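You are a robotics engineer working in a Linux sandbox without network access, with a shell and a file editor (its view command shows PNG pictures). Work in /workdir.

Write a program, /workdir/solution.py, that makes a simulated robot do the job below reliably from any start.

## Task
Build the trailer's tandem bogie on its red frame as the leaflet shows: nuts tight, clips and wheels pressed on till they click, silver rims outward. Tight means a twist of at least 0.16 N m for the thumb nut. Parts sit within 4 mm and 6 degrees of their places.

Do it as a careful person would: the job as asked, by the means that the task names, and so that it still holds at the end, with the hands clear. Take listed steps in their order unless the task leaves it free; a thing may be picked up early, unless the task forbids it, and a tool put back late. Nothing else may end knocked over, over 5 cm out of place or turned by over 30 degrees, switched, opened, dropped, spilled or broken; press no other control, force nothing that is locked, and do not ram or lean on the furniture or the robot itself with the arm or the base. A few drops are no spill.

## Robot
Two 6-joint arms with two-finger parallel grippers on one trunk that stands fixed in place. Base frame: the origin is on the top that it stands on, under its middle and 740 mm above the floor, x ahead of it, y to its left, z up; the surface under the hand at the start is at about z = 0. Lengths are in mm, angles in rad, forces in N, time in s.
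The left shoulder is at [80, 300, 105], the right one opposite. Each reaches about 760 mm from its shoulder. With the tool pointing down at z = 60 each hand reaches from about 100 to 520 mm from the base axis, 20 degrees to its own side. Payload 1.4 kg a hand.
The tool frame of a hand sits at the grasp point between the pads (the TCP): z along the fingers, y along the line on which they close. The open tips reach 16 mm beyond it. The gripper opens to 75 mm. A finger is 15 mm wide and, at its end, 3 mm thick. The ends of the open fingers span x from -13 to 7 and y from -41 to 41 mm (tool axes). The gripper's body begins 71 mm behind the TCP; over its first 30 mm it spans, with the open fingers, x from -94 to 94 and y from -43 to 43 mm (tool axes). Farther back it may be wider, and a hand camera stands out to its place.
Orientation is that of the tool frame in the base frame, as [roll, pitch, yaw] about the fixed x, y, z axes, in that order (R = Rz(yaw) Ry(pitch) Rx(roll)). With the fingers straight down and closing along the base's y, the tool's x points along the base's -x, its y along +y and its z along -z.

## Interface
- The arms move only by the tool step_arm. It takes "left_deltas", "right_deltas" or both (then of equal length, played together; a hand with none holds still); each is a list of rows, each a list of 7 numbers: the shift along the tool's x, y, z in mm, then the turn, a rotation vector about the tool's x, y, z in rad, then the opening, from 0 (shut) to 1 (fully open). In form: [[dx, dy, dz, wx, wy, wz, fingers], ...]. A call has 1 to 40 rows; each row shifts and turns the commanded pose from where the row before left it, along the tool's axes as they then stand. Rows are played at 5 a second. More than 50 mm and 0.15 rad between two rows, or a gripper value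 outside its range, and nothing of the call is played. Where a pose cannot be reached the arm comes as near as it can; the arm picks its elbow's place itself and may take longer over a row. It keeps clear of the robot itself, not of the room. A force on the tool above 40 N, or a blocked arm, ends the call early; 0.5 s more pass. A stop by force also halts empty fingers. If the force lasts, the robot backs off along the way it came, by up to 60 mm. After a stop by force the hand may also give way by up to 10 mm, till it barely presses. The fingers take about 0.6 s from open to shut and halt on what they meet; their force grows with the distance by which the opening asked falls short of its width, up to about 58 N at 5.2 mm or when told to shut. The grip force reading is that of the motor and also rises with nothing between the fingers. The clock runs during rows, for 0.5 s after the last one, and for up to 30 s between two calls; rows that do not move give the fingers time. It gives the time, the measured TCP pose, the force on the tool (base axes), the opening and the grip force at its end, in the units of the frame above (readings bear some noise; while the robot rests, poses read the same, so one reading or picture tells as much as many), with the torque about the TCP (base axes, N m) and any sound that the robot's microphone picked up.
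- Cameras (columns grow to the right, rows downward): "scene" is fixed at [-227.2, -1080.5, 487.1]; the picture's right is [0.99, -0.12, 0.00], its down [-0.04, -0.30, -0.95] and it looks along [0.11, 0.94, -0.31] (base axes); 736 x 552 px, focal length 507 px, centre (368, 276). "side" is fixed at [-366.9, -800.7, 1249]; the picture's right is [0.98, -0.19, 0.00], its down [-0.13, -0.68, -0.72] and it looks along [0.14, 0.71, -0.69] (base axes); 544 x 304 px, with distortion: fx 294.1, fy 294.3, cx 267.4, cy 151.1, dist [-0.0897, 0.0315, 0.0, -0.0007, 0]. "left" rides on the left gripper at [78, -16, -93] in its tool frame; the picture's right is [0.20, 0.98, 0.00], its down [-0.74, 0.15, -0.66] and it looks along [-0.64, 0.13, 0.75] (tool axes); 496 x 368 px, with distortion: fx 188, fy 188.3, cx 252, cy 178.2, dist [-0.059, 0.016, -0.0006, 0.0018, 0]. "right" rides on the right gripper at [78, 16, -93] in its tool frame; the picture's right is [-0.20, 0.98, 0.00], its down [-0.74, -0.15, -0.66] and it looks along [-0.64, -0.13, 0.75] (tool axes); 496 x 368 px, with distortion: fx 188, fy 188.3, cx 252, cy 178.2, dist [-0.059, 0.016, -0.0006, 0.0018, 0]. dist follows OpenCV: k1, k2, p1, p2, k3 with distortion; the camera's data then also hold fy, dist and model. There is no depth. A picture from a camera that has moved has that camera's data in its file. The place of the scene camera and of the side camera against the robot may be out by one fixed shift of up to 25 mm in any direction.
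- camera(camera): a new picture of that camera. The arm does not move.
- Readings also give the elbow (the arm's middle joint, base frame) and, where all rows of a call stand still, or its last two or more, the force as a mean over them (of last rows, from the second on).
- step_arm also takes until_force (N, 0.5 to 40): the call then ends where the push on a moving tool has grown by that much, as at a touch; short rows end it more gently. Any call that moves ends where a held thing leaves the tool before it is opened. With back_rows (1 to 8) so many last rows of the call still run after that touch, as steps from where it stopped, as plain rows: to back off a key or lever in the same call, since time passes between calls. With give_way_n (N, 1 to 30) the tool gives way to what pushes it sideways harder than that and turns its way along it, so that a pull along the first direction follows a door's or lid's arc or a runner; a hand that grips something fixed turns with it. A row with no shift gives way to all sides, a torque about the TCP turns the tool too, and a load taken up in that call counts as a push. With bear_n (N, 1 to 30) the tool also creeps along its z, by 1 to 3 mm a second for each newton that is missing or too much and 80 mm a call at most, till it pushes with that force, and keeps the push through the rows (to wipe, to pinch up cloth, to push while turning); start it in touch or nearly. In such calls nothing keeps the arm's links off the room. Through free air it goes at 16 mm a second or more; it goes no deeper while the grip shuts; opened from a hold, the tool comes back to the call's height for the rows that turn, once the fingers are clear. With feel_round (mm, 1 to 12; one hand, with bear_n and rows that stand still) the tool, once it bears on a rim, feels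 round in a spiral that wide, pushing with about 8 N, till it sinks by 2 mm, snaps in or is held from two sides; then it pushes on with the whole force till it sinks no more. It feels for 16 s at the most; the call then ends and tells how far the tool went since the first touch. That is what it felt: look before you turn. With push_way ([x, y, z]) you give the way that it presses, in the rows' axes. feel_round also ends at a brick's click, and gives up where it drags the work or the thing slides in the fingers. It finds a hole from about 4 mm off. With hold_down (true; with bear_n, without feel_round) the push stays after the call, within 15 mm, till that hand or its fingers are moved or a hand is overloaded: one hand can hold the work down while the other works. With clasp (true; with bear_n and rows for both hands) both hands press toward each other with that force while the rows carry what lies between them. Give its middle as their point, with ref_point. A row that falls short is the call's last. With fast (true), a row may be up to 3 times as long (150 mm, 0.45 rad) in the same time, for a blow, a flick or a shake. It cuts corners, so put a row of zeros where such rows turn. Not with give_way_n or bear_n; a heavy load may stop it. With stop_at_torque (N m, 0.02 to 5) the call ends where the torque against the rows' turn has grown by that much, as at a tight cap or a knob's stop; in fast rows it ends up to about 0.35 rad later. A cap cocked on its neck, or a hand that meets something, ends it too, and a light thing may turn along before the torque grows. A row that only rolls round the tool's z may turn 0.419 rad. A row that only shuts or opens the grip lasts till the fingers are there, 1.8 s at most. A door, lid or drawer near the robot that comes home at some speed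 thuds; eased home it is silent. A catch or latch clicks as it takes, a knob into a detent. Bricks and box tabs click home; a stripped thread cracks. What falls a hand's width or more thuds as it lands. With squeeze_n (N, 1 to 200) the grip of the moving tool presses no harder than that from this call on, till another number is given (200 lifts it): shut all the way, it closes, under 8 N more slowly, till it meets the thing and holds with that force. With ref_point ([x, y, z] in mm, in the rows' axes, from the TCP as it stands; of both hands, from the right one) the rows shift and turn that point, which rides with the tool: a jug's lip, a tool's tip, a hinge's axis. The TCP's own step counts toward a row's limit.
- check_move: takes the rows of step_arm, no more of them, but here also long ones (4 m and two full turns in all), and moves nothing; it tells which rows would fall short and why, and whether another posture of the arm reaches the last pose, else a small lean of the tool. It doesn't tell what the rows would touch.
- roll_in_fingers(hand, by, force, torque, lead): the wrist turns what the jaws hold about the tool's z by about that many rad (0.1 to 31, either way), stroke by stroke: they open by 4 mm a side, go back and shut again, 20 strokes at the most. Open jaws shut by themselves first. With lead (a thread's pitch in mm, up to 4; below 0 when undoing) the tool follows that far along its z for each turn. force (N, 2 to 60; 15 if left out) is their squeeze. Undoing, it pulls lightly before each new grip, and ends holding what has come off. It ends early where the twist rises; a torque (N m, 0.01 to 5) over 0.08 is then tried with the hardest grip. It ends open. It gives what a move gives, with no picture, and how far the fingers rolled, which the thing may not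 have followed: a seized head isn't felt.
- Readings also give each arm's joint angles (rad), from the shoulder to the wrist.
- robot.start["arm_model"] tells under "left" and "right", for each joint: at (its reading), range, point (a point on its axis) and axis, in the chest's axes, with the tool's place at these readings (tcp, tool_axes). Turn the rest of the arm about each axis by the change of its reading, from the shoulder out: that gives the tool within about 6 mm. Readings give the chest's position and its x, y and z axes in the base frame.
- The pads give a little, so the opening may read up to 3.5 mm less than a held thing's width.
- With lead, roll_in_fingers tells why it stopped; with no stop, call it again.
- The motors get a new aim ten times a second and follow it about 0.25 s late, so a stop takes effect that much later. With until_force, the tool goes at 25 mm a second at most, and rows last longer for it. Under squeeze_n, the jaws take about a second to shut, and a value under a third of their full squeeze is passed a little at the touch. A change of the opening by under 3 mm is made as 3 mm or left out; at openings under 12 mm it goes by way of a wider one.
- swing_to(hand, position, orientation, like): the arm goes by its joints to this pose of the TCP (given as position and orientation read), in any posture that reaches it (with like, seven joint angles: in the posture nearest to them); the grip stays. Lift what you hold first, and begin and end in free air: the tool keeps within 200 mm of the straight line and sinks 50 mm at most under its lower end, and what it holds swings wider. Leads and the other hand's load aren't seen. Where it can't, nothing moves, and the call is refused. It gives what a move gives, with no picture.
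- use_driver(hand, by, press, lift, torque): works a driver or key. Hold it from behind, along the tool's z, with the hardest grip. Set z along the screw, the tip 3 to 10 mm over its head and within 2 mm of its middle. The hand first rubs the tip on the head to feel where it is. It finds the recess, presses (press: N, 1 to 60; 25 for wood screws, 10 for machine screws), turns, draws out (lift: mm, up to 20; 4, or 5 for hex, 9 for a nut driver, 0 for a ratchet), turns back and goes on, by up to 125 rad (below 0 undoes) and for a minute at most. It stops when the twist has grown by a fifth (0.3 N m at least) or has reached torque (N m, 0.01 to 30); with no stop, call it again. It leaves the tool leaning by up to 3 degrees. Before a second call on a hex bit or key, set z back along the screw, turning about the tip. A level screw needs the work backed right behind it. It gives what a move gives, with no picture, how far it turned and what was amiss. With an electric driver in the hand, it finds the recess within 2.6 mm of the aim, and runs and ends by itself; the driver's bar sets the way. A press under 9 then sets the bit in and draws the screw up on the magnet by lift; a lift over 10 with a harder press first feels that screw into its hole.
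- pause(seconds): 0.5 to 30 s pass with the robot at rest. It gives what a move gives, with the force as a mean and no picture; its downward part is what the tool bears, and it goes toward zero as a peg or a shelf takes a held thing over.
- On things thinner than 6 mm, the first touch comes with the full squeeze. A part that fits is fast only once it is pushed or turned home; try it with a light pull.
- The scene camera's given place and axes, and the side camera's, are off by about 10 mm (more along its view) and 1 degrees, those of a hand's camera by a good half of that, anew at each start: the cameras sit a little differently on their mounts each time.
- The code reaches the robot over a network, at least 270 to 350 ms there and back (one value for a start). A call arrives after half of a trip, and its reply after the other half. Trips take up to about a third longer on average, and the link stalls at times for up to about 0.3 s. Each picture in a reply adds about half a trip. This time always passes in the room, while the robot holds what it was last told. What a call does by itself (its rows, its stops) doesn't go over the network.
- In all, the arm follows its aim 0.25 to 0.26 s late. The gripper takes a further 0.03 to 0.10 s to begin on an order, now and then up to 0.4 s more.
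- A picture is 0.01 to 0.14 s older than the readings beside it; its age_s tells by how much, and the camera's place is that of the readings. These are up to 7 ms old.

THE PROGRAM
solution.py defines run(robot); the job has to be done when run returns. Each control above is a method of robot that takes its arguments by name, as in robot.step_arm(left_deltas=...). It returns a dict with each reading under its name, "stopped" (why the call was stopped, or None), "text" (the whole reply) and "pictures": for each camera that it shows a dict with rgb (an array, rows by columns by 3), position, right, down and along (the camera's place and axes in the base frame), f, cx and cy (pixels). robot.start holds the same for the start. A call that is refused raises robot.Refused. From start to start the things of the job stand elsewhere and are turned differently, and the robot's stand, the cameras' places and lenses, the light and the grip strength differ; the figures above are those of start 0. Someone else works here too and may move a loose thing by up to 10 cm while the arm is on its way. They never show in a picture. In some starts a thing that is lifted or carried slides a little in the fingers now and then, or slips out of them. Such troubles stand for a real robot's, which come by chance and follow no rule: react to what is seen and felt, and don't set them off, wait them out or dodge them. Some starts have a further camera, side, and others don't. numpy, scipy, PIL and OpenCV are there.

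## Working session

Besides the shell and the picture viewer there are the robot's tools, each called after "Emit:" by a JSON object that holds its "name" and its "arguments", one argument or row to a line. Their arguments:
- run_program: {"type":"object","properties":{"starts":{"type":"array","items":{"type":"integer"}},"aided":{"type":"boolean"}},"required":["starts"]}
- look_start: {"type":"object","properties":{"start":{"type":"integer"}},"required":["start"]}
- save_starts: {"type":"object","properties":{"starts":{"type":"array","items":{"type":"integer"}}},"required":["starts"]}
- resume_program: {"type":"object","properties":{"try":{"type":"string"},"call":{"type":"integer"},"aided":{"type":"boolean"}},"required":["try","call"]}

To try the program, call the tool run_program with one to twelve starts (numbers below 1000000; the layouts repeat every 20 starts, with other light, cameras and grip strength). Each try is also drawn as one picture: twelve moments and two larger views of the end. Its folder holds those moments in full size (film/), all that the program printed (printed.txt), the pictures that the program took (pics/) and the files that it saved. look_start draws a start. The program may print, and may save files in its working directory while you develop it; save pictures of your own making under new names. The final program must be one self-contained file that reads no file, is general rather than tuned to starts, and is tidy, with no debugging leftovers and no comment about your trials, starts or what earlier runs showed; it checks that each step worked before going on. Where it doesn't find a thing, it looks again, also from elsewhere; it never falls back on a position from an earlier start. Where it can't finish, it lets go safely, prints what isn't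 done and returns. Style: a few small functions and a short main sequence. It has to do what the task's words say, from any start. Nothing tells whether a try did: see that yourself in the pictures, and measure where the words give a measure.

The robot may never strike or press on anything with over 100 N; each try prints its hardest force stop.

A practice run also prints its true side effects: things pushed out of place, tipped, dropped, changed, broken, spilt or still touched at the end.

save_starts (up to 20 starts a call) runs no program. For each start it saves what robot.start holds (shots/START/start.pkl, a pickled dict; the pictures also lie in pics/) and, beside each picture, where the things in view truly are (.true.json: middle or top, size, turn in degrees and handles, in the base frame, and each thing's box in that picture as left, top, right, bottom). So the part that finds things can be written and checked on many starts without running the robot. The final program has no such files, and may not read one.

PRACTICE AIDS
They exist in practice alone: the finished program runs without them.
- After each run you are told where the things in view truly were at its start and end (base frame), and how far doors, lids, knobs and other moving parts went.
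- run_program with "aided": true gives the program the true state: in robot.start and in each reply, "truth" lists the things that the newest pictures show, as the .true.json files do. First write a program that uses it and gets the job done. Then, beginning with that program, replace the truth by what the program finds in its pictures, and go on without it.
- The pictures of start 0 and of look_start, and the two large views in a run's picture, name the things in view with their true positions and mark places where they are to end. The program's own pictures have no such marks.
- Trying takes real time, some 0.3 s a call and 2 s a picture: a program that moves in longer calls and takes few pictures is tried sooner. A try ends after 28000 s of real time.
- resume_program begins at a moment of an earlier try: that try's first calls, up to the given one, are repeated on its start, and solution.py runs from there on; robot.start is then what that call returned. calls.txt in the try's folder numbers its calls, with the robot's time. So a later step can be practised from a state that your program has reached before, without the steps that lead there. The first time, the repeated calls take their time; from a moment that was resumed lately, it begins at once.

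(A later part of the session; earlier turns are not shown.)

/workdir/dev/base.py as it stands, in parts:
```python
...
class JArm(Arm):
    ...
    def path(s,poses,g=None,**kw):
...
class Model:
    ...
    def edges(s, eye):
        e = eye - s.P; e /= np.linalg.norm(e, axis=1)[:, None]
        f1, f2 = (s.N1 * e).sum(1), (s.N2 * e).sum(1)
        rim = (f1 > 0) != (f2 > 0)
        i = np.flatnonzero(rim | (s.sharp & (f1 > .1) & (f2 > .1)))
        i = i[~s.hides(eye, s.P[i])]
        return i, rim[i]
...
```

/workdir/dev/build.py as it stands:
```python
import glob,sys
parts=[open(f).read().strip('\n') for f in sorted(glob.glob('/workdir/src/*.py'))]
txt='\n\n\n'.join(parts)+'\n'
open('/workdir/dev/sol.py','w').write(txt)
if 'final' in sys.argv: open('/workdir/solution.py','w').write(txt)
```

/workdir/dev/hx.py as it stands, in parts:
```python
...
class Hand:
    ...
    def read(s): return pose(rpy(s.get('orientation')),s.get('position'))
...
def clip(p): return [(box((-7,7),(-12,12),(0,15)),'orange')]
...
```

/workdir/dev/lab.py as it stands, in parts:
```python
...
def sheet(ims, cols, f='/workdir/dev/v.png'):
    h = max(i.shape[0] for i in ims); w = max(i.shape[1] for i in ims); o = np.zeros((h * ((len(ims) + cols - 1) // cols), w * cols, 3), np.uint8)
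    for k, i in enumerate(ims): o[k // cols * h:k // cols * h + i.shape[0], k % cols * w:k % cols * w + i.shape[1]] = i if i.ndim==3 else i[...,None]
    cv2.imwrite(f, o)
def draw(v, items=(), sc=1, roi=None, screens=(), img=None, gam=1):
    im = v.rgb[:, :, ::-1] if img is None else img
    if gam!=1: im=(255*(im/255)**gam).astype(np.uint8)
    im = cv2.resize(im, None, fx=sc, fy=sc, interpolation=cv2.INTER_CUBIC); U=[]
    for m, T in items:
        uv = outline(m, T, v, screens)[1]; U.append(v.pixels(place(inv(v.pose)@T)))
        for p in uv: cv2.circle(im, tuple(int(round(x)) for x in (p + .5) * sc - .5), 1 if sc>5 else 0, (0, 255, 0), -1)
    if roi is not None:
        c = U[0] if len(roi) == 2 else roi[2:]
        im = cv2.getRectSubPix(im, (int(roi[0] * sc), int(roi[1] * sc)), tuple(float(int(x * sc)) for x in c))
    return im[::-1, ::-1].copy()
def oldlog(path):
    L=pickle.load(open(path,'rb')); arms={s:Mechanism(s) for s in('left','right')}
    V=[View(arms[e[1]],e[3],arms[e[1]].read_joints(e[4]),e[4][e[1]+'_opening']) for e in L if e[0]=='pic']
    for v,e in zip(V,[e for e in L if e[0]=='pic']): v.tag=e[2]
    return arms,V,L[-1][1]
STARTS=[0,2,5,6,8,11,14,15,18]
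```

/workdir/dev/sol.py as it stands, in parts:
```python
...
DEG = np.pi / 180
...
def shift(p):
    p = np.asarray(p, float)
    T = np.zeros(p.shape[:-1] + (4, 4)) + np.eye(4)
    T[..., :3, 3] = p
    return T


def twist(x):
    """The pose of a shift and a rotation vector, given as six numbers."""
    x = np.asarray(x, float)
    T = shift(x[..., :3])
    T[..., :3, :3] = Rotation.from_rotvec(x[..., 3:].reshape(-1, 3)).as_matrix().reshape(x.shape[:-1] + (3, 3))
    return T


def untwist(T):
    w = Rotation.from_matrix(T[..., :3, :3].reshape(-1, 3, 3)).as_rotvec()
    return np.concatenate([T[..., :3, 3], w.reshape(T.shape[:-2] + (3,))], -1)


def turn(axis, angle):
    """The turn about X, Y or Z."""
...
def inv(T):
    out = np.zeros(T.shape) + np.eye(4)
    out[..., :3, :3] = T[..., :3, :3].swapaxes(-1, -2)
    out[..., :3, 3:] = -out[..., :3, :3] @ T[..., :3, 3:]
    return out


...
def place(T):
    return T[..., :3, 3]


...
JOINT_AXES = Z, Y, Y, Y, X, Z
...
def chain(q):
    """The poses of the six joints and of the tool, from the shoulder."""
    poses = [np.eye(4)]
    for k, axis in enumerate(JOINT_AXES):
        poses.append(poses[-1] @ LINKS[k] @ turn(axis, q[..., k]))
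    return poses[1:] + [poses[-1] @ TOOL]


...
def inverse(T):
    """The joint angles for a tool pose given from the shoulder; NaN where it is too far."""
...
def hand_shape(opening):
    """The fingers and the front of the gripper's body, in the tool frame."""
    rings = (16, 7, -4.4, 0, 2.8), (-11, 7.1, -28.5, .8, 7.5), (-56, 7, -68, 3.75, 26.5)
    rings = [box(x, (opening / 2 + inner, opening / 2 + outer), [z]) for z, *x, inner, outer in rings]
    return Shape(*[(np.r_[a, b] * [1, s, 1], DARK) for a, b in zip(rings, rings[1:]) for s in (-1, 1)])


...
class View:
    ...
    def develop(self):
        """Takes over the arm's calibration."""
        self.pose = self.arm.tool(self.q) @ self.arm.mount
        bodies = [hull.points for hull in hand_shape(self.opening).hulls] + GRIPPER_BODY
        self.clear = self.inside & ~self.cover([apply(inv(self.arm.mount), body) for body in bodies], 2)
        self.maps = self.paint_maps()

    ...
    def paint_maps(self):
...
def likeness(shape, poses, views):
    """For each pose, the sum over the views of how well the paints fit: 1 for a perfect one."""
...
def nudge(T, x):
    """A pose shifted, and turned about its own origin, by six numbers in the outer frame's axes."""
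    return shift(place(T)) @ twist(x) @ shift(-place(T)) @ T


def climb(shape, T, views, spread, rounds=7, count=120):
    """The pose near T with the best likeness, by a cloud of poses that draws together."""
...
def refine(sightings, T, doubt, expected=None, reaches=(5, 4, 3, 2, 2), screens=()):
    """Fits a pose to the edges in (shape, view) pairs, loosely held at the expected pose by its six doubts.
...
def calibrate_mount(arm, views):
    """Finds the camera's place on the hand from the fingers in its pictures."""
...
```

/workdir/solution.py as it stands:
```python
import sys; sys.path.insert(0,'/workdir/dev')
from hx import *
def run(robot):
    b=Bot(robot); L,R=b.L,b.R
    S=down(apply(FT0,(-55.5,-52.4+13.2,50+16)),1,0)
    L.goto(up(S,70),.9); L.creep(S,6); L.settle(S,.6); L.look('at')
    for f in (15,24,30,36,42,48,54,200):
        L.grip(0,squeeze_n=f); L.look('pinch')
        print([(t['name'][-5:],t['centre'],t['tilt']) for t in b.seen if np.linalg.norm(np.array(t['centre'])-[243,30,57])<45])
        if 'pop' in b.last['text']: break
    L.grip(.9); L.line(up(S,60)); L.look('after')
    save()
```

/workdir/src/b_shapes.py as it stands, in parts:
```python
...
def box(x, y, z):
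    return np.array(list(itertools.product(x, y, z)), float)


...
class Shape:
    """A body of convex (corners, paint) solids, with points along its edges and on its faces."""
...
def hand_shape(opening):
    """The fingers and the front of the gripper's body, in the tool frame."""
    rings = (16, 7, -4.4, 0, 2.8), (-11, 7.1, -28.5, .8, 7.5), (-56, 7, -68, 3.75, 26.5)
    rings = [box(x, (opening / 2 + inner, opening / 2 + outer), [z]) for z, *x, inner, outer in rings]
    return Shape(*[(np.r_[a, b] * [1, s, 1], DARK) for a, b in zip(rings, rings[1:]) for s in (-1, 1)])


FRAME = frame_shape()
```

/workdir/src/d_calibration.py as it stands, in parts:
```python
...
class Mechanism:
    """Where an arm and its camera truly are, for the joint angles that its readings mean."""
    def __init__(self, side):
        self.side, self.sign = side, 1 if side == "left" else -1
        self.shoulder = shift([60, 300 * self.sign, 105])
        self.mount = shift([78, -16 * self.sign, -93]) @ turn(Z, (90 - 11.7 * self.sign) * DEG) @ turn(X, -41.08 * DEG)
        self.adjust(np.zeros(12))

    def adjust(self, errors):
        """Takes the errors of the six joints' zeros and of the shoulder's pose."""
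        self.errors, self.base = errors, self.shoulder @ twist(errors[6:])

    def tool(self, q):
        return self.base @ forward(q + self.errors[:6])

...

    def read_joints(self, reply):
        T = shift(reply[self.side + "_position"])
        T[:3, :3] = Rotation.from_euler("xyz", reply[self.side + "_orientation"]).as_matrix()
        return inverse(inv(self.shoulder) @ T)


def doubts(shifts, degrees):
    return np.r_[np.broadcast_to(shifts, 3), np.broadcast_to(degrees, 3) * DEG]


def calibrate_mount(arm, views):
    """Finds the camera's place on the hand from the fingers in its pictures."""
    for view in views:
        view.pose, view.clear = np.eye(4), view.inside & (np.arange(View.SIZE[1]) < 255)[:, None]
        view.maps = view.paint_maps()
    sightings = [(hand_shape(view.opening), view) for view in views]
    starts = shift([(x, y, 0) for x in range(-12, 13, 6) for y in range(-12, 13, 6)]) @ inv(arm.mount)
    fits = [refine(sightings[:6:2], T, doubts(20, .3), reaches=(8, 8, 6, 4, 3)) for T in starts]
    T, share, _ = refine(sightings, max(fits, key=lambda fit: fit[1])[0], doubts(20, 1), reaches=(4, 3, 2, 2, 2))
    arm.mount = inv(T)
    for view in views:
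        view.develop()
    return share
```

View /workdir/dev/v.png

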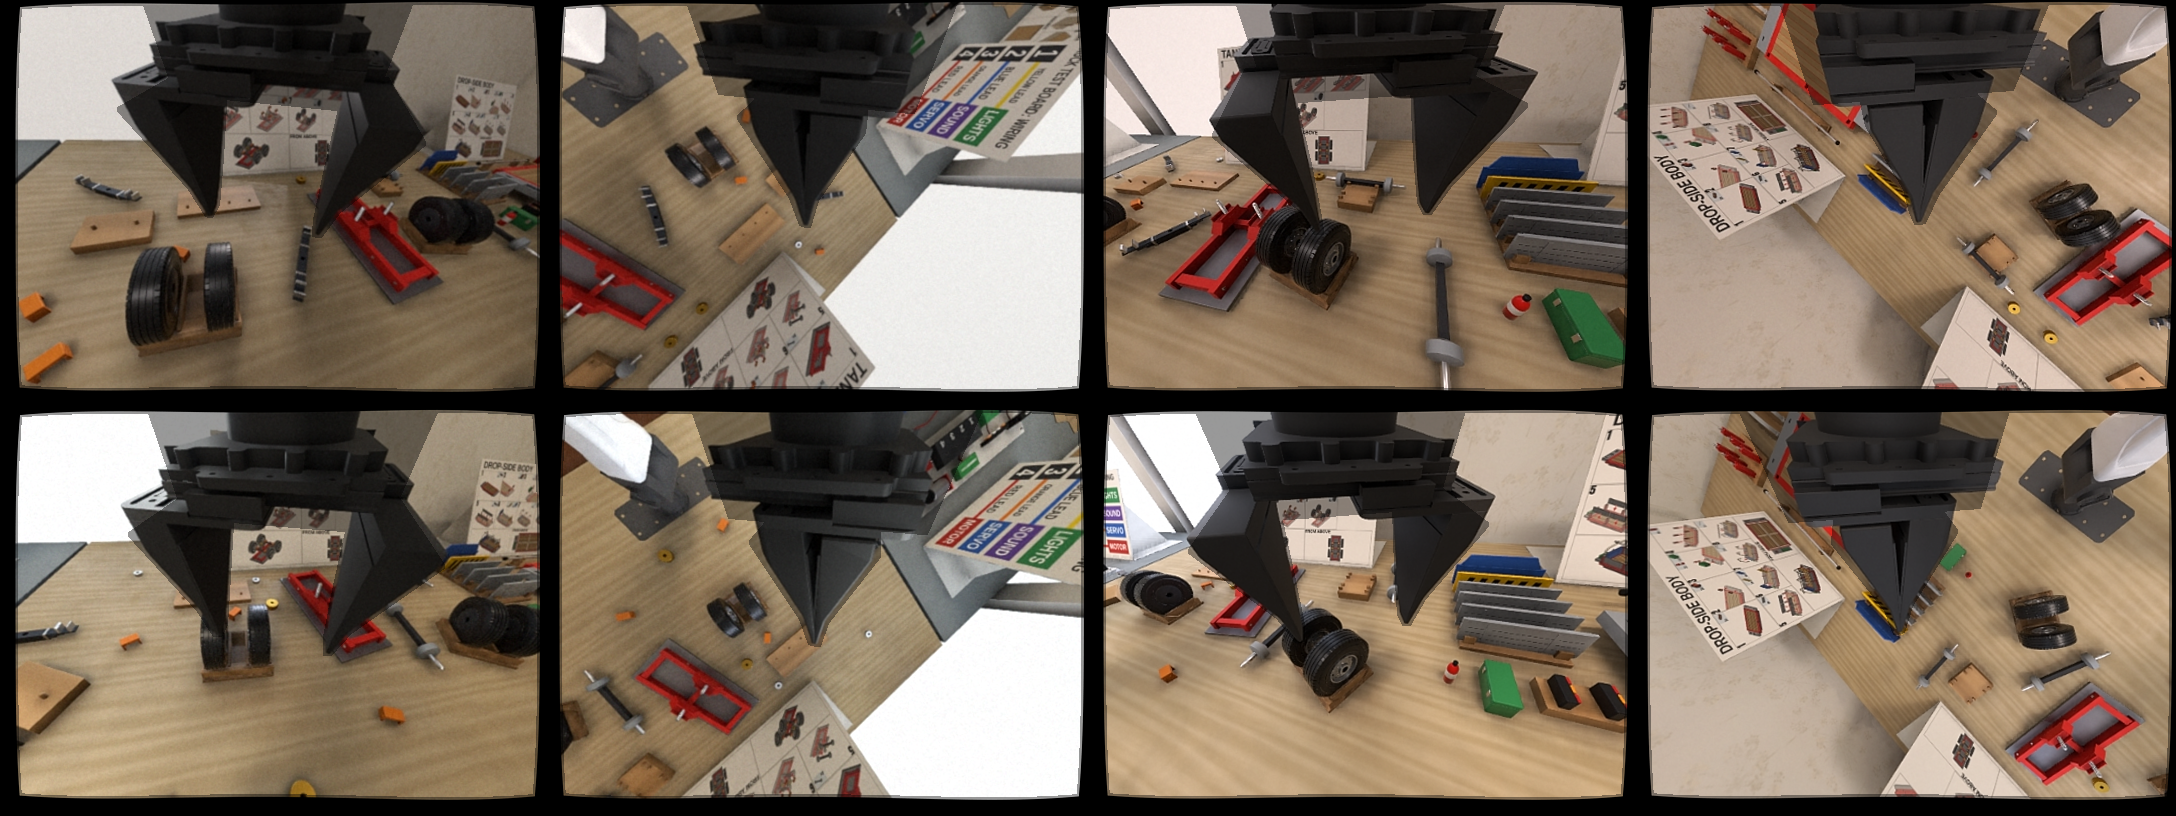

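```bash
cd /workdir; cat > dev/t.py <<'E'
from lab import *
ims=[]
for s in (5,8):
    arms,V,truth=oldlog(f'/workdir/runs/007_start{s}/log.pkl')
    a=arms['left']; vs=[v for v in V if v.arm is a]; calibrate_mount(a,vs); print([v.opening for v in vs])
    for v in (vs[2],vs[8]):
        v.pose=np.eye(4); v.clear=v.inside; ims.append(draw(v,[(hand_shape(v.opening),inv(a.mount))],3,(330,180,265,255),gam=.6))
sheet(ims,2)
E
python dev/t.py
```

```text
[75.0, 75.0, 75.0, 38.0, 0.0, 0.0, 0.0, 0.0, 0.0, 0.0, 0.0, 0.0]
[75.0, 75.0, 75.0, 38.1, 0.0, 0.0, 0.0, 0.0, 0.0, 0.0, 0.0, 0.0]
```

View /workdir/dev/v.png

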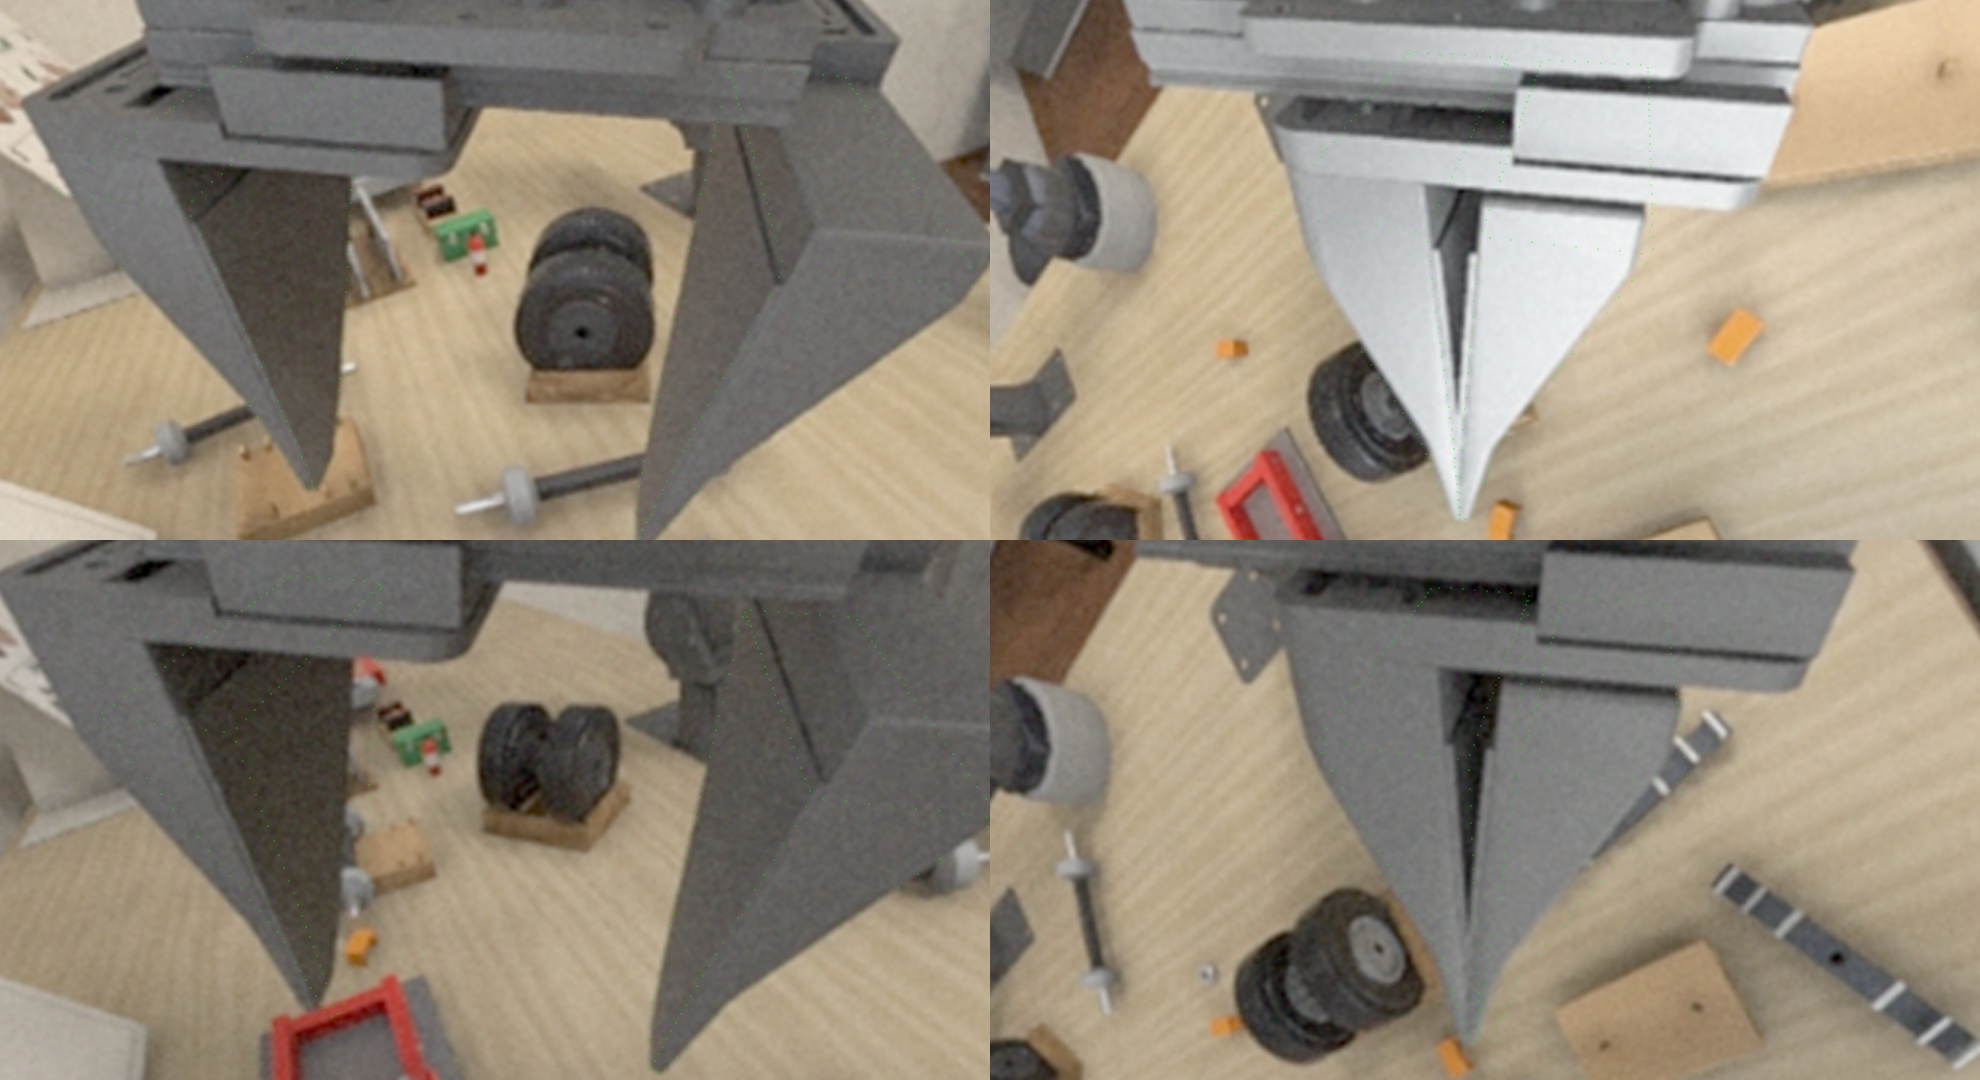

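```bash
cd /workdir; python - <<'E'
p='src/b_shapes.py'; s=open(p).read()
s=s.replace('''    return Shape(*[(np.r_[a, b] * [1, s, 1], DARK) for a, b in zip(rings, rings[1:]) for s in (-1, 1)])
''','''    shape = Shape(*[(np.r_[a, b] * [1, s, 1], DARK) for a, b in zip(rings, rings[1:]) for s in (-1, 1)])
    shape.edges = shape.edges[shape.edges[:, 2] > -42]
    return shape
''').replace('"""The fingers and the front of the gripper\'s body, in the tool frame."""','"""The fingers in the tool frame, with the edges that stand free of the gripper\'s body."""')
open(p,'w').write(s)
p='src/d_calibration.py'; s=open(p).read()
s=s[:s.index('def calibrate_mount')]+'''def measure_fingers(arm, views):
    """The tool's pose as the camera sees it by the fingers, and what the pictures tell of it."""
    for view in views:
        view.pose, view.clear = np.eye(4), view.inside
        view.maps = view.paint_maps()
    sightings = [(hand_shape(view.opening), view) for view in views]
    starts = shift(box(*[np.arange(-10, 11, 5)] * 2, (-8, 0, 8))) @ inv(arm.mount)
    fits = [refine(sightings[:3], T, doubts(20, .1), reaches=(8, 8, 5, 3)) for T in starts]
    T, _, H = refine(sightings, max(fits, key=lambda fit: fit[1])[0], doubts(20, 1), reaches=(4, 3, 2, 2, 2))
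    return T, H


def difference(A, B):
    """The nudge that takes the pose B to A."""
    return np.concatenate([place(A) - place(B), untwist(A @ inv(B))[..., 3:]], -1)


def whitener(H, floor):
    """Scales a pose's error by how well a fit with these normal equations, or at best the floor, knows it."""
    spread = np.linalg.inv(H + np.eye(6) * 1e-6) * 1.5 + np.diag(np.square(floor))
    return np.linalg.inv(np.linalg.cholesky(spread))


def solve_arms(arms, fingers, fits, frame):
    """Adjusts the arms and their cameras until the fits of the frame agree; returns the frame's pose."""
    nominal = [Mechanism(arm.side).mount for arm in arms]
    limits = np.tile(np.r_[np.full(6, 2.5 * DEG), doubts(6, .8), doubts(6, .6)], len(arms))
    groups = [[(view.q, inv(view.pose) @ T, T, whitener(H, doubts(.3, .1)), view.pose)
               for view, T, H in fits if view.arm is arm] for arm in arms]

    def residuals(x):
        pose = nudge(frame, [x[0], x[1], 0, 0, 0, x[2]])
        out = [x[3:] / limits]
        for arm, own, mount, (tips, H), group in zip(arms, x[3:].reshape(-1, 18), nominal, fingers, groups):
            arm.adjust(own[:12])
            arm.mount = mount @ twist(own[12:])
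            out.append(whitener(H * .05, doubts(.1, .05)) @ difference(inv(arm.mount), tips))
            if group:
                q, _, T, W, camera = map(np.array, zip(*group))
                miss = (W @ difference(camera @ inv(arm.tool(q) @ arm.mount) @ pose, T)[..., None])[..., 0]
                out.append((miss / (1 + (miss ** 2).sum(1, keepdims=True) / 15) ** .35).ravel())
        return np.concatenate(out)

    start = np.concatenate([np.zeros(3)] + [np.r_[a.errors, untwist(inv(m) @ a.mount)] for a, m in zip(arms, nominal)])
    x = least_squares(residuals, start, x_scale=np.r_[5, 5, .02, limits], max_nfev=25).x
    solve_arms.res = residuals(x)
    return nudge(frame, [x[0], x[1], 0, 0, 0, x[2]])


def lying(x, y, yaw, z=0):
    return shift(np.stack(np.broadcast_arrays(x, y, z), -1)) @ turn(Z, yaw)


def find_frame(views):
    """The frame's rough pose on the table."""
    x, y, yaw = box(np.arange(130, 540, 15), np.arange(-240, 200, 15), np.arange(0, 180, 12) * DEG).T
    poses = lying(x, y, yaw)
    best = np.argsort(-likeness(FRAME, poses, views[::2]))[:3]
    found = np.array([climb(FRAME, T, views, doubts((10, 10, 0), (0, 0, 6)), 4, 64) for T in poses[best]])
    return found[likeness(FRAME, found, views).argmax()]


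def calibrate(arms, views):
    """Calibrates both arms from their views of their own fingers and of the frame; returns the frame's pose."""
    fingers = [measure_fingers(arm, [view for view in views if view.arm is arm]) for arm in arms]
    for arm, (tips, _) in zip(arms, fingers):
        arm.mount = inv(tips)
    for view in views:
        view.develop()
    frame = find_frame(views)
    for spread in (doubts(20, 4), doubts(6, 1), None):
        fits = []
        for view in views:
            T = frame if spread is None else climb(FRAME, frame, [view], spread, 9)
            T, share, H = refine([(FRAME, view)], T, doubts(10, 3), reaches=(5, 4, 3, 2, 2))
            view.info = share, likeness(FRAME, T[None], [view])[0]
            if share > .4 and likeness(FRAME, T[None], [view])[0] > .15:
                fits.append((view, T, H))
        frame = solve_arms(arms, fingers, fits, frame)
        calibrate.fits = fits
        for view in views:
            view.develop()
    return frame
'''
open(p,'w').write(s)
E
python dev/build.py; sed -i 's/1 if sc>5 else 0/1 if sc>2.5 else 0/' dev/lab.py; cat > dev/t.py <<'E'
from lab import *
for s in STARTS:
    t=time.time(); arms,V,truth=oldlog(f'/workdir/runs/007_start{s}/log.pkl'); A=list(arms.values())
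    F=calibrate(A,V); tr=[x for x in truth if 'frame' in x['name']][0]
    print(s,round(time.time()-t,1),place(F),round(np.degrees(np.arctan2(F[1,0],F[0,0])),1),tr['centre'],tr['yaw'],len(calibrate.fits),'rms',np.sqrt((solve_arms.res[36:]**2).mean()).round(2))
    for a in A:
        x=untwist(inv(Mechanism(a.side).mount)@a.mount); print('   ',a.errors[:6]/DEG,a.errors[6:9],a.errors[9:]/DEG,x[:3],x[3:]/DEG)
    if s in (0,5): print(np.array([v.info for v in V]).T)
    pickle.dump(([(a.errors,a.mount) for a in A],F),open(f'/workdir/dev/cal{s}.pkl','wb'))
E
python dev/t.py
```

```text
0 7.2 [294.51  -3.93   0.  ] 92.0 [296.0, -6.0, 35.0] -89.0 21 rms 1.21
    [ 1.15  0.69 -0.39  1.73  2.21  0.3 ] [ 1.17  3.51 -4.24] [ 0.02 -1.04  0.12] [-2.54 -1.89 -3.81] [-0.49 -1.38 -0.13]
    [ 0.99  0.78 -0.39 -0.09  1.71  4.76] [-1.17 -3.51 -1.64] [-0.04 -0.97  0.1 ] [ 9.65 -2.97 -0.24] [ 0.13 -0.02 -0.2 ]
[[0.86 0.66 0.83 0.84 0.86 0.84 0.85 0.   0.88 0.82 0.89 0.89 0.87 0.85 0.88 0.92 0.75 0.72 0.   0.91 0.83 0.89 0.91 0.9 ]
 [0.17 0.05 0.62 0.82 0.56 0.78 0.75 0.   0.69 0.81 0.91 0.85 0.87 0.59 0.84 0.42 0.47 0.38 0.   0.72 0.67 0.76 0.87 0.87]]
2 7.2 [ 192.23 -100.16    0.  ] 15.7 [191.0, -101.0, 35.0] 16.0 19 rms 1.21
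    [ 0.75  0.61  0.23 -0.05  1.11  4.03] [ 0.22  0.25 -0.63] [-0.13 -0.85  0.08] [-2.61  0.39 -1.45] [-0.47 -0.72 -0.1 ]
    [-0.35  0.7  -0.41  0.13 -0.62  0.2 ] [-0.22 -0.25 -1.48] [-0.1  -0.9  -0.04] [ 1.52 -5.28 -8.39] [0.33 0.35 0.24]
5 7.0 [391.24  70.03   0.  ] 98.9 [401.0, 66.0, 35.0] -82.0 21 rms 1.24
    [ 0.79  0.21  0.48  3.02 -0.77 -4.67] [ 0.49  1.62 -2.2 ] [-0.12 -0.62  0.08] [ 0.27  4.69 -1.44] [-0.75 -0.    0.37]
    [ 0.11  0.54 -2.05  3.41 -1.27 -1.2 ] [-0.49 -1.62 -7.15] [-0.25 -0.28  0.01] [-1.96 -0.61 -6.25] [ 0.28 -0.78 -0.54]
[[0.74 0.77 0.86 0.88 0.86 0.76 0.82 0.   0.84 0.89 0.91 0.81 0.86 0.92 0.95 0.84 0.71 0.79 0.   0.91 0.89 0.92 0.88 0.84]
 [0.38 0.02 0.63 0.63 0.72 0.34 0.52 0.   0.86 0.72 0.86 0.69 0.76 0.34 0.79 0.62 0.18 0.41 0.   0.8  0.71 0.73 0.87 0.74]]
6 6.9 [242.56 -80.51   0.  ] 119.7 [241.0, -81.0, 35.0] 119.0 20 rms 1.23
    [ 1.25  0.81 -1.64  2.47  1.84  0.  ] [ 0.71  2.04 -7.58] [-0.09 -0.64  0.13] [ -0.7    4.72 -10.7 ] [-0.21  0.06  0.11]
    [ 0.05  0.55 -0.61 -0.31 -1.08 -0.34] [-0.71 -2.04 -1.47] [-0.34 -0.76  0.  ] [-2.89  0.47  1.13] [-0.05 -0.23 -0.3 ]
8 6.8 [448.34 -29.11   0.  ] -3.6 [453.0, -30.0, 35.0] -4.0 21 rms 1.18
    [ 0.23  0.34 -0.67  2.51 -0.05 -1.78] [ 0.23  2.8  -5.94] [-0.22 -0.64  0.02] [2.65 1.96 4.85] [ 0.23 -0.38  0.1 ]
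    [ 0.2   0.94 -0.66  1.39  0.04  2.05] [-0.23 -2.8  -3.44] [-0.05 -1.04  0.02] [ 2.39 -9.91 -9.44] [ 0.25 -0.32 -0.21]
11 7.2 [473.71   0.21   0.  ] 2.1 [462.0, 13.0, 35.0] -176.0 21 rms 1.2
    [-0.9   0.2  -0.04 -4.71  1.75 -1.65] [-1.04  1.65  3.04] [ 0.44 -0.36 -0.09] [-2.7  -2.56  1.77] [-0.18 -0.41  0.33]
    [-0.99  0.37 -0.9   0.22  1.28 -1.65] [ 1.04 -1.65  0.92] [ 0.1  0.1 -0.1] [ 3.92  0.45 -4.35] [-0.57  0.28 -0.16]
14 7.3 [194.   -20.68   0.  ] -0.7 [198.0, -22.0, 35.0] 178.0 20 rms 1.19
    [ 1.21  1.15 -0.06  2.61  1.61  1.56] [ 0.81  2.47 -3.86] [-0.02 -1.67  0.12] [-1.02 -6.21 -1.75] [-0.39 -0.53 -0.04]
    [ 0.27  0.96 -0.29  0.28 -1.04 -0.68] [-0.81 -2.47 -3.1 ] [-0.24 -1.46  0.03] [-5.84  1.36  7.96] [-0.32 -0.06 -0.08]
15 7.1 [350.36 -65.56   0.  ] 92.7 [346.0, -66.0, 35.0] 93.0 21 rms 1.19
    [-0.36  0.8  -0.55 -0.52 -1.43  0.42] [-0.36  0.19 -0.47] [-0.09 -0.75 -0.04] [6.89 0.13 6.11] [-0.37  0.06  0.29]
    [-0.3  -0.01 -0.03 -0.77 -1.02 -1.54] [ 0.36 -0.19 -1.14] [-0.29 -0.46 -0.03] [ 3.08  0.85 -9.33] [ 0.02 -0.36 -0.41]
18 6.9 [ 265.56 -106.81    0.  ] 107.0 [273.0, -113.0, 35.0] 106.0 20 rms 1.29
    [ 0.43  0.58  0.21  3.37 -2.38  2.97] [ 0.46 -1.39 -1.47] [ 0.28 -0.81  0.04] [-0.14 -5.96 12.82] [-0.33  0.17  0.24]
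    [ 0.41 -0.1  -0.29  1.59 -0.56  1.33] [-0.46  1.39 -1.85] [-0.32 -0.08  0.04] [ 1.45 -2.27  5.43] [-0.58 -0.14  0.15]
```

```bash
cd /workdir; cat > dev/t.py <<'E'
from lab import *
data=[]
for s in STARTS:
    arms,V,truth=oldlog(f'/workdir/runs/007_start{s}/log.pkl'); A=list(arms.values())
    fingers=[measure_fingers(a,[v for v in V if v.arm is a]) for a in A]
    cal,F=pickle.load(open(f'/workdir/dev/cal{s}.pkl','rb'))
    for a,(e,m) in zip(A,cal): a.adjust(e); a.mount=m
    G=[[],[]]; prev={}
    for v in V:
        v.develop(); T,sh,H=refine([(FRAME,v)],F,doubts(10,3)); d=np.sign(v.q-prev.get(v.arm.side,v.q)); prev[v.arm.side]=v.q
        if sh>.5: G[A.index(v.arm)].append((v.q,T,H,v.pose,d))
    data.append((cal,F,fingers,G))
pickle.dump(data,open('/workdir/dev/fits.pkl','wb'))
E
python dev/t.py; cat > dev/t2.py <<'E'
from lab import *
data=pickle.load(open('/workdir/dev/fits.pkl','rb'))
def sag(q):
    C=chain(q); h=place(C[5]@shift([0,0,60])); out=[]
    for k,ax in enumerate(JOINT_AXES):
        a=C[k][...,:3,:3]@ax; out.append((np.cross(h-place(C[k]),-Z)*a).sum(-1)/[1,300,300,100,60,1][k])
    return np.stack(out,-1)
for mode in ('plain','sag','back','both','nobase'):
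  R=[];P=[];E=[]
  for cal,F,fingers,G in data:
    arms=[Mechanism('left'),Mechanism('right')]; nom=[a.mount for a in arms]
    lim=np.r_[np.full(6,2.5*DEG),doubts(6,.8) if mode!='nobase' else doubts((6,6,.01),(.001,.001,.8)),doubts(6,.6),np.full(6,(1.5 if mode in('sag','both','nobase') else 1e-3)*DEG),np.full(6,(.2 if mode in('back','both') else 1e-3)*DEG)]
    GG=[[np.array(z) for z in zip(*g)] for g in G]; WW=[np.array([whitener(H,doubts(.3,.1)) for H in g[2]]) for g in GG]; SS=[sag(g[0]) for g in GG]
    def res(x,out=None):
        pose=nudge(F,[x[0],x[1],0,0,0,x[2]]); o=[x[3:]/np.tile(lim,2)]
        for a,own,m,(tips,H),(q,T,_,cam,d),W,S in zip(arms,x[3:].reshape(2,-1),nom,fingers,GG,WW,SS):
            a.adjust(own[:12]); a.mount=m@twist(own[12:18]); o.append(whitener(H*.05,doubts(.1,.05))@difference(inv(a.mount),tips))
            df=difference(cam@inv(a.tool(q+S*own[18:24]+d*own[24:])@a.mount)@pose,T); miss=(W@df[...,None])[...,0]; o.append(miss.ravel())
            if out is not None: out.append(miss); E.append(df)
        return np.concatenate(o)
    x=least_squares(res,np.zeros(63),x_scale=np.r_[5,5,.02,lim,lim],loss='soft_l1',f_scale=2).x; res(x,R); P+=list(x[3:].reshape(2,-1))
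  R=np.concatenate(R); P=np.array(P); E=np.concatenate(E); sc=np.r_[[DEG]*6,1,1,1,[DEG]*3,1,1,1,[DEG]*15]
  print(mode,'rms',np.sqrt((R**2).mean(0)),'med abs',np.median(abs(E),0)/doubts(1,1)); print('  mean',P.mean(0)/sc); print('  sd  ',P.std(0)/sc)
E
python dev/t2.py
```

```text
plain rms [1.91 1.54 2.01 1.55 1.26 1.21] med abs [0.53 0.53 0.6  0.18 0.18 0.13]
  mean [ 0.27  0.52 -0.28  0.78  0.09  0.25 -0.   -0.   -2.97 -0.06 -0.78  0.03  0.6  -0.3  -1.8  -0.14 -0.23 -0.02  0.   -0.    0.    0.    0.   -0.   -0.   -0.    0.   -0.   -0.   -0.  ]
  sd   [0.64 0.34 0.49 1.95 1.37 2.26 0.68 1.81 2.75 0.2  0.44 0.06 3.66 3.78 6.54 0.33 0.43 0.3  0.   0.   0.   0.   0.   0.   0.   0.   0.   0.   0.   0.  ]
sag rms [1.68 1.39 1.45 1.46 1.28 1.22] med abs [0.45 0.44 0.49 0.19 0.19 0.14]
  mean [ 0.26  0.76  0.22  0.2   0.08  0.24 -0.    0.    0.9  -0.07 -0.94  0.03  0.6  -1.03 -0.28 -0.03 -0.24 -0.01 -0.   -0.11 -0.02  0.56  0.39 -0.   -0.   -0.    0.    0.   -0.   -0.  ]
  sd   [0.66 0.47 0.98 1.94 1.37 2.23 0.65 1.73 2.36 0.17 0.43 0.07 3.68 3.65 6.43 0.31 0.43 0.34 0.   0.19 0.84 0.23 0.15 0.   0.   0.   0.   0.   0.   0.  ]
back rms [1.31 1.14 1.62 1.55 1.38 1.1 ] med abs [0.36 0.45 0.51 0.2  0.18 0.1 ]
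  mean [ 0.29  0.65 -0.32  0.66  0.11  0.27  0.    0.   -1.39 -0.05 -0.75  0.03  0.59 -0.95 -1.03 -0.13 -0.23 -0.02  0.   -0.    0.    0.    0.    0.   -0.13 -0.1  -0.01 -0.02 -0.02 -0.  ]
  sd   [0.64 0.37 0.56 1.82 1.37 2.29 0.7  2.55 2.26 0.23 0.46 0.06 3.69 3.67 6.37 0.34 0.43 0.24 0.   0.   0.   0.   0.   0.   0.05 0.07 0.05 0.03 0.04 0.04]
both rms [1.19 1.06 1.05 1.4  1.26 1.02] med abs [0.29 0.41 0.43 0.19 0.16 0.1 ]
  mean [ 0.27  0.63  0.29  0.17  0.08  0.26 -0.   -0.    1.35 -0.07 -0.9   0.03  0.59 -1.23 -0.16 -0.04 -0.23 -0.03 -0.    0.08 -0.15  0.49  0.3   0.   -0.11 -0.06  0.01 -0.   -0.04 -0.01]
  sd   [0.63 0.52 1.12 1.86 1.38 2.27 0.67 2.3  2.4  0.19 0.48 0.06 3.69 3.64 6.32 0.32 0.43 0.28 0.   0.4  0.96 0.2  0.14 0.   0.04 0.09 0.04 0.04 0.04 0.05]
nobase rms [1.89 1.59 2.11 2.1  3.32 1.69] med abs [0.48 0.68 0.76 0.29 0.52 0.17]
  mean [ 0.31  0.07  0.52  0.44  0.1   0.25 -0.    0.    0.   -0.   -0.    0.03  0.6  -0.9  -1.37 -0.25 -0.23 -0.02  0.    0.05 -0.38  0.32 -0.08  0.   -0.   -0.    0.    0.    0.    0.  ]
  sd   [0.65 0.45 1.58 1.71 1.36 2.28 0.69 1.98 0.   0.   0.   0.07 3.66 3.68 6.54 0.35 0.45 0.3  0.   0.22 1.33 0.35 0.25 0.   0.   0.   0.   0.   0.   0.  ]
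```

```bash
cd /workdir; python - <<'E'
p='src/d_calibration.py'; s=open(p).read()
s=s.replace('''        self.adjust(np.zeros(12))
''','''        self.pan = None
        self.adjust(np.zeros(12))
''')
s=s.replace('''    def read_joints(self, reply):
''','''    def read_joints(self, reply):
        """The joint angles of a reply, less the play of the first joint and the sag of the wrist."""
''').replace('''        return inverse(inv(self.shoulder) @ T)
''','''        q = inverse(inv(self.shoulder) @ T)
        self.pan = q[0] if self.pan is None else np.clip(self.pan, q[0] - .11 * DEG, q[0] + .11 * DEG)
        pitch = q[1:4].sum()
        return np.r_[self.pan, q[1:] + np.array([0, 0, .65 * np.sin(pitch), .3 * np.sin(q[4]) * np.cos(pitch), 0]) * DEG]
''')
open(p,'w').write(s)
E
python dev/build.py; cat >> dev/lab.py <<'E'
def survey(s):
    import os
    arms,V,truth=oldlog(f'/workdir/runs/007_start{s}/log.pkl'); A=list(arms.values()); f=f'/workdir/dev/cal{s}.pkl'
    if not os.path.exists(f):
        F=calibrate(A,V); pickle.dump(([(a.errors,a.mount) for a in A],F),open(f,'wb'))
    cal,F=pickle.load(open(f,'rb'))
    for a,(e,m) in zip(A,cal): a.adjust(e); a.mount=m
    for v in V: v.develop()
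    return A,V,F,truth
def painted(v):
    col=np.array([[0,0,255],[0,0,0],[255,128,0],[255,255,255],[0,255,255],[0,128,255]],float); im=np.full(v.rgb.shape,(60,110,60),float)
    for k in (2,0,1,3,4,5):
        w=((v.maps[k]+100.)/200*v.clear)[...,None]; im=im*(1-w)+w*col[k]
    return im.astype(np.uint8)
E
rm dev/cal*.pkl; cat > dev/t.py <<'E'
from lab import *
ims=[]
for s in STARTS:
    A,V,F,truth=survey(s)
    if s in(2,8,11,15):
        for v in (V[4],V[9]): ims+=[draw(v),draw(v,img=painted(v))]
sheet(ims,4)
E
python dev/t.py
```

```text
(no output)
```

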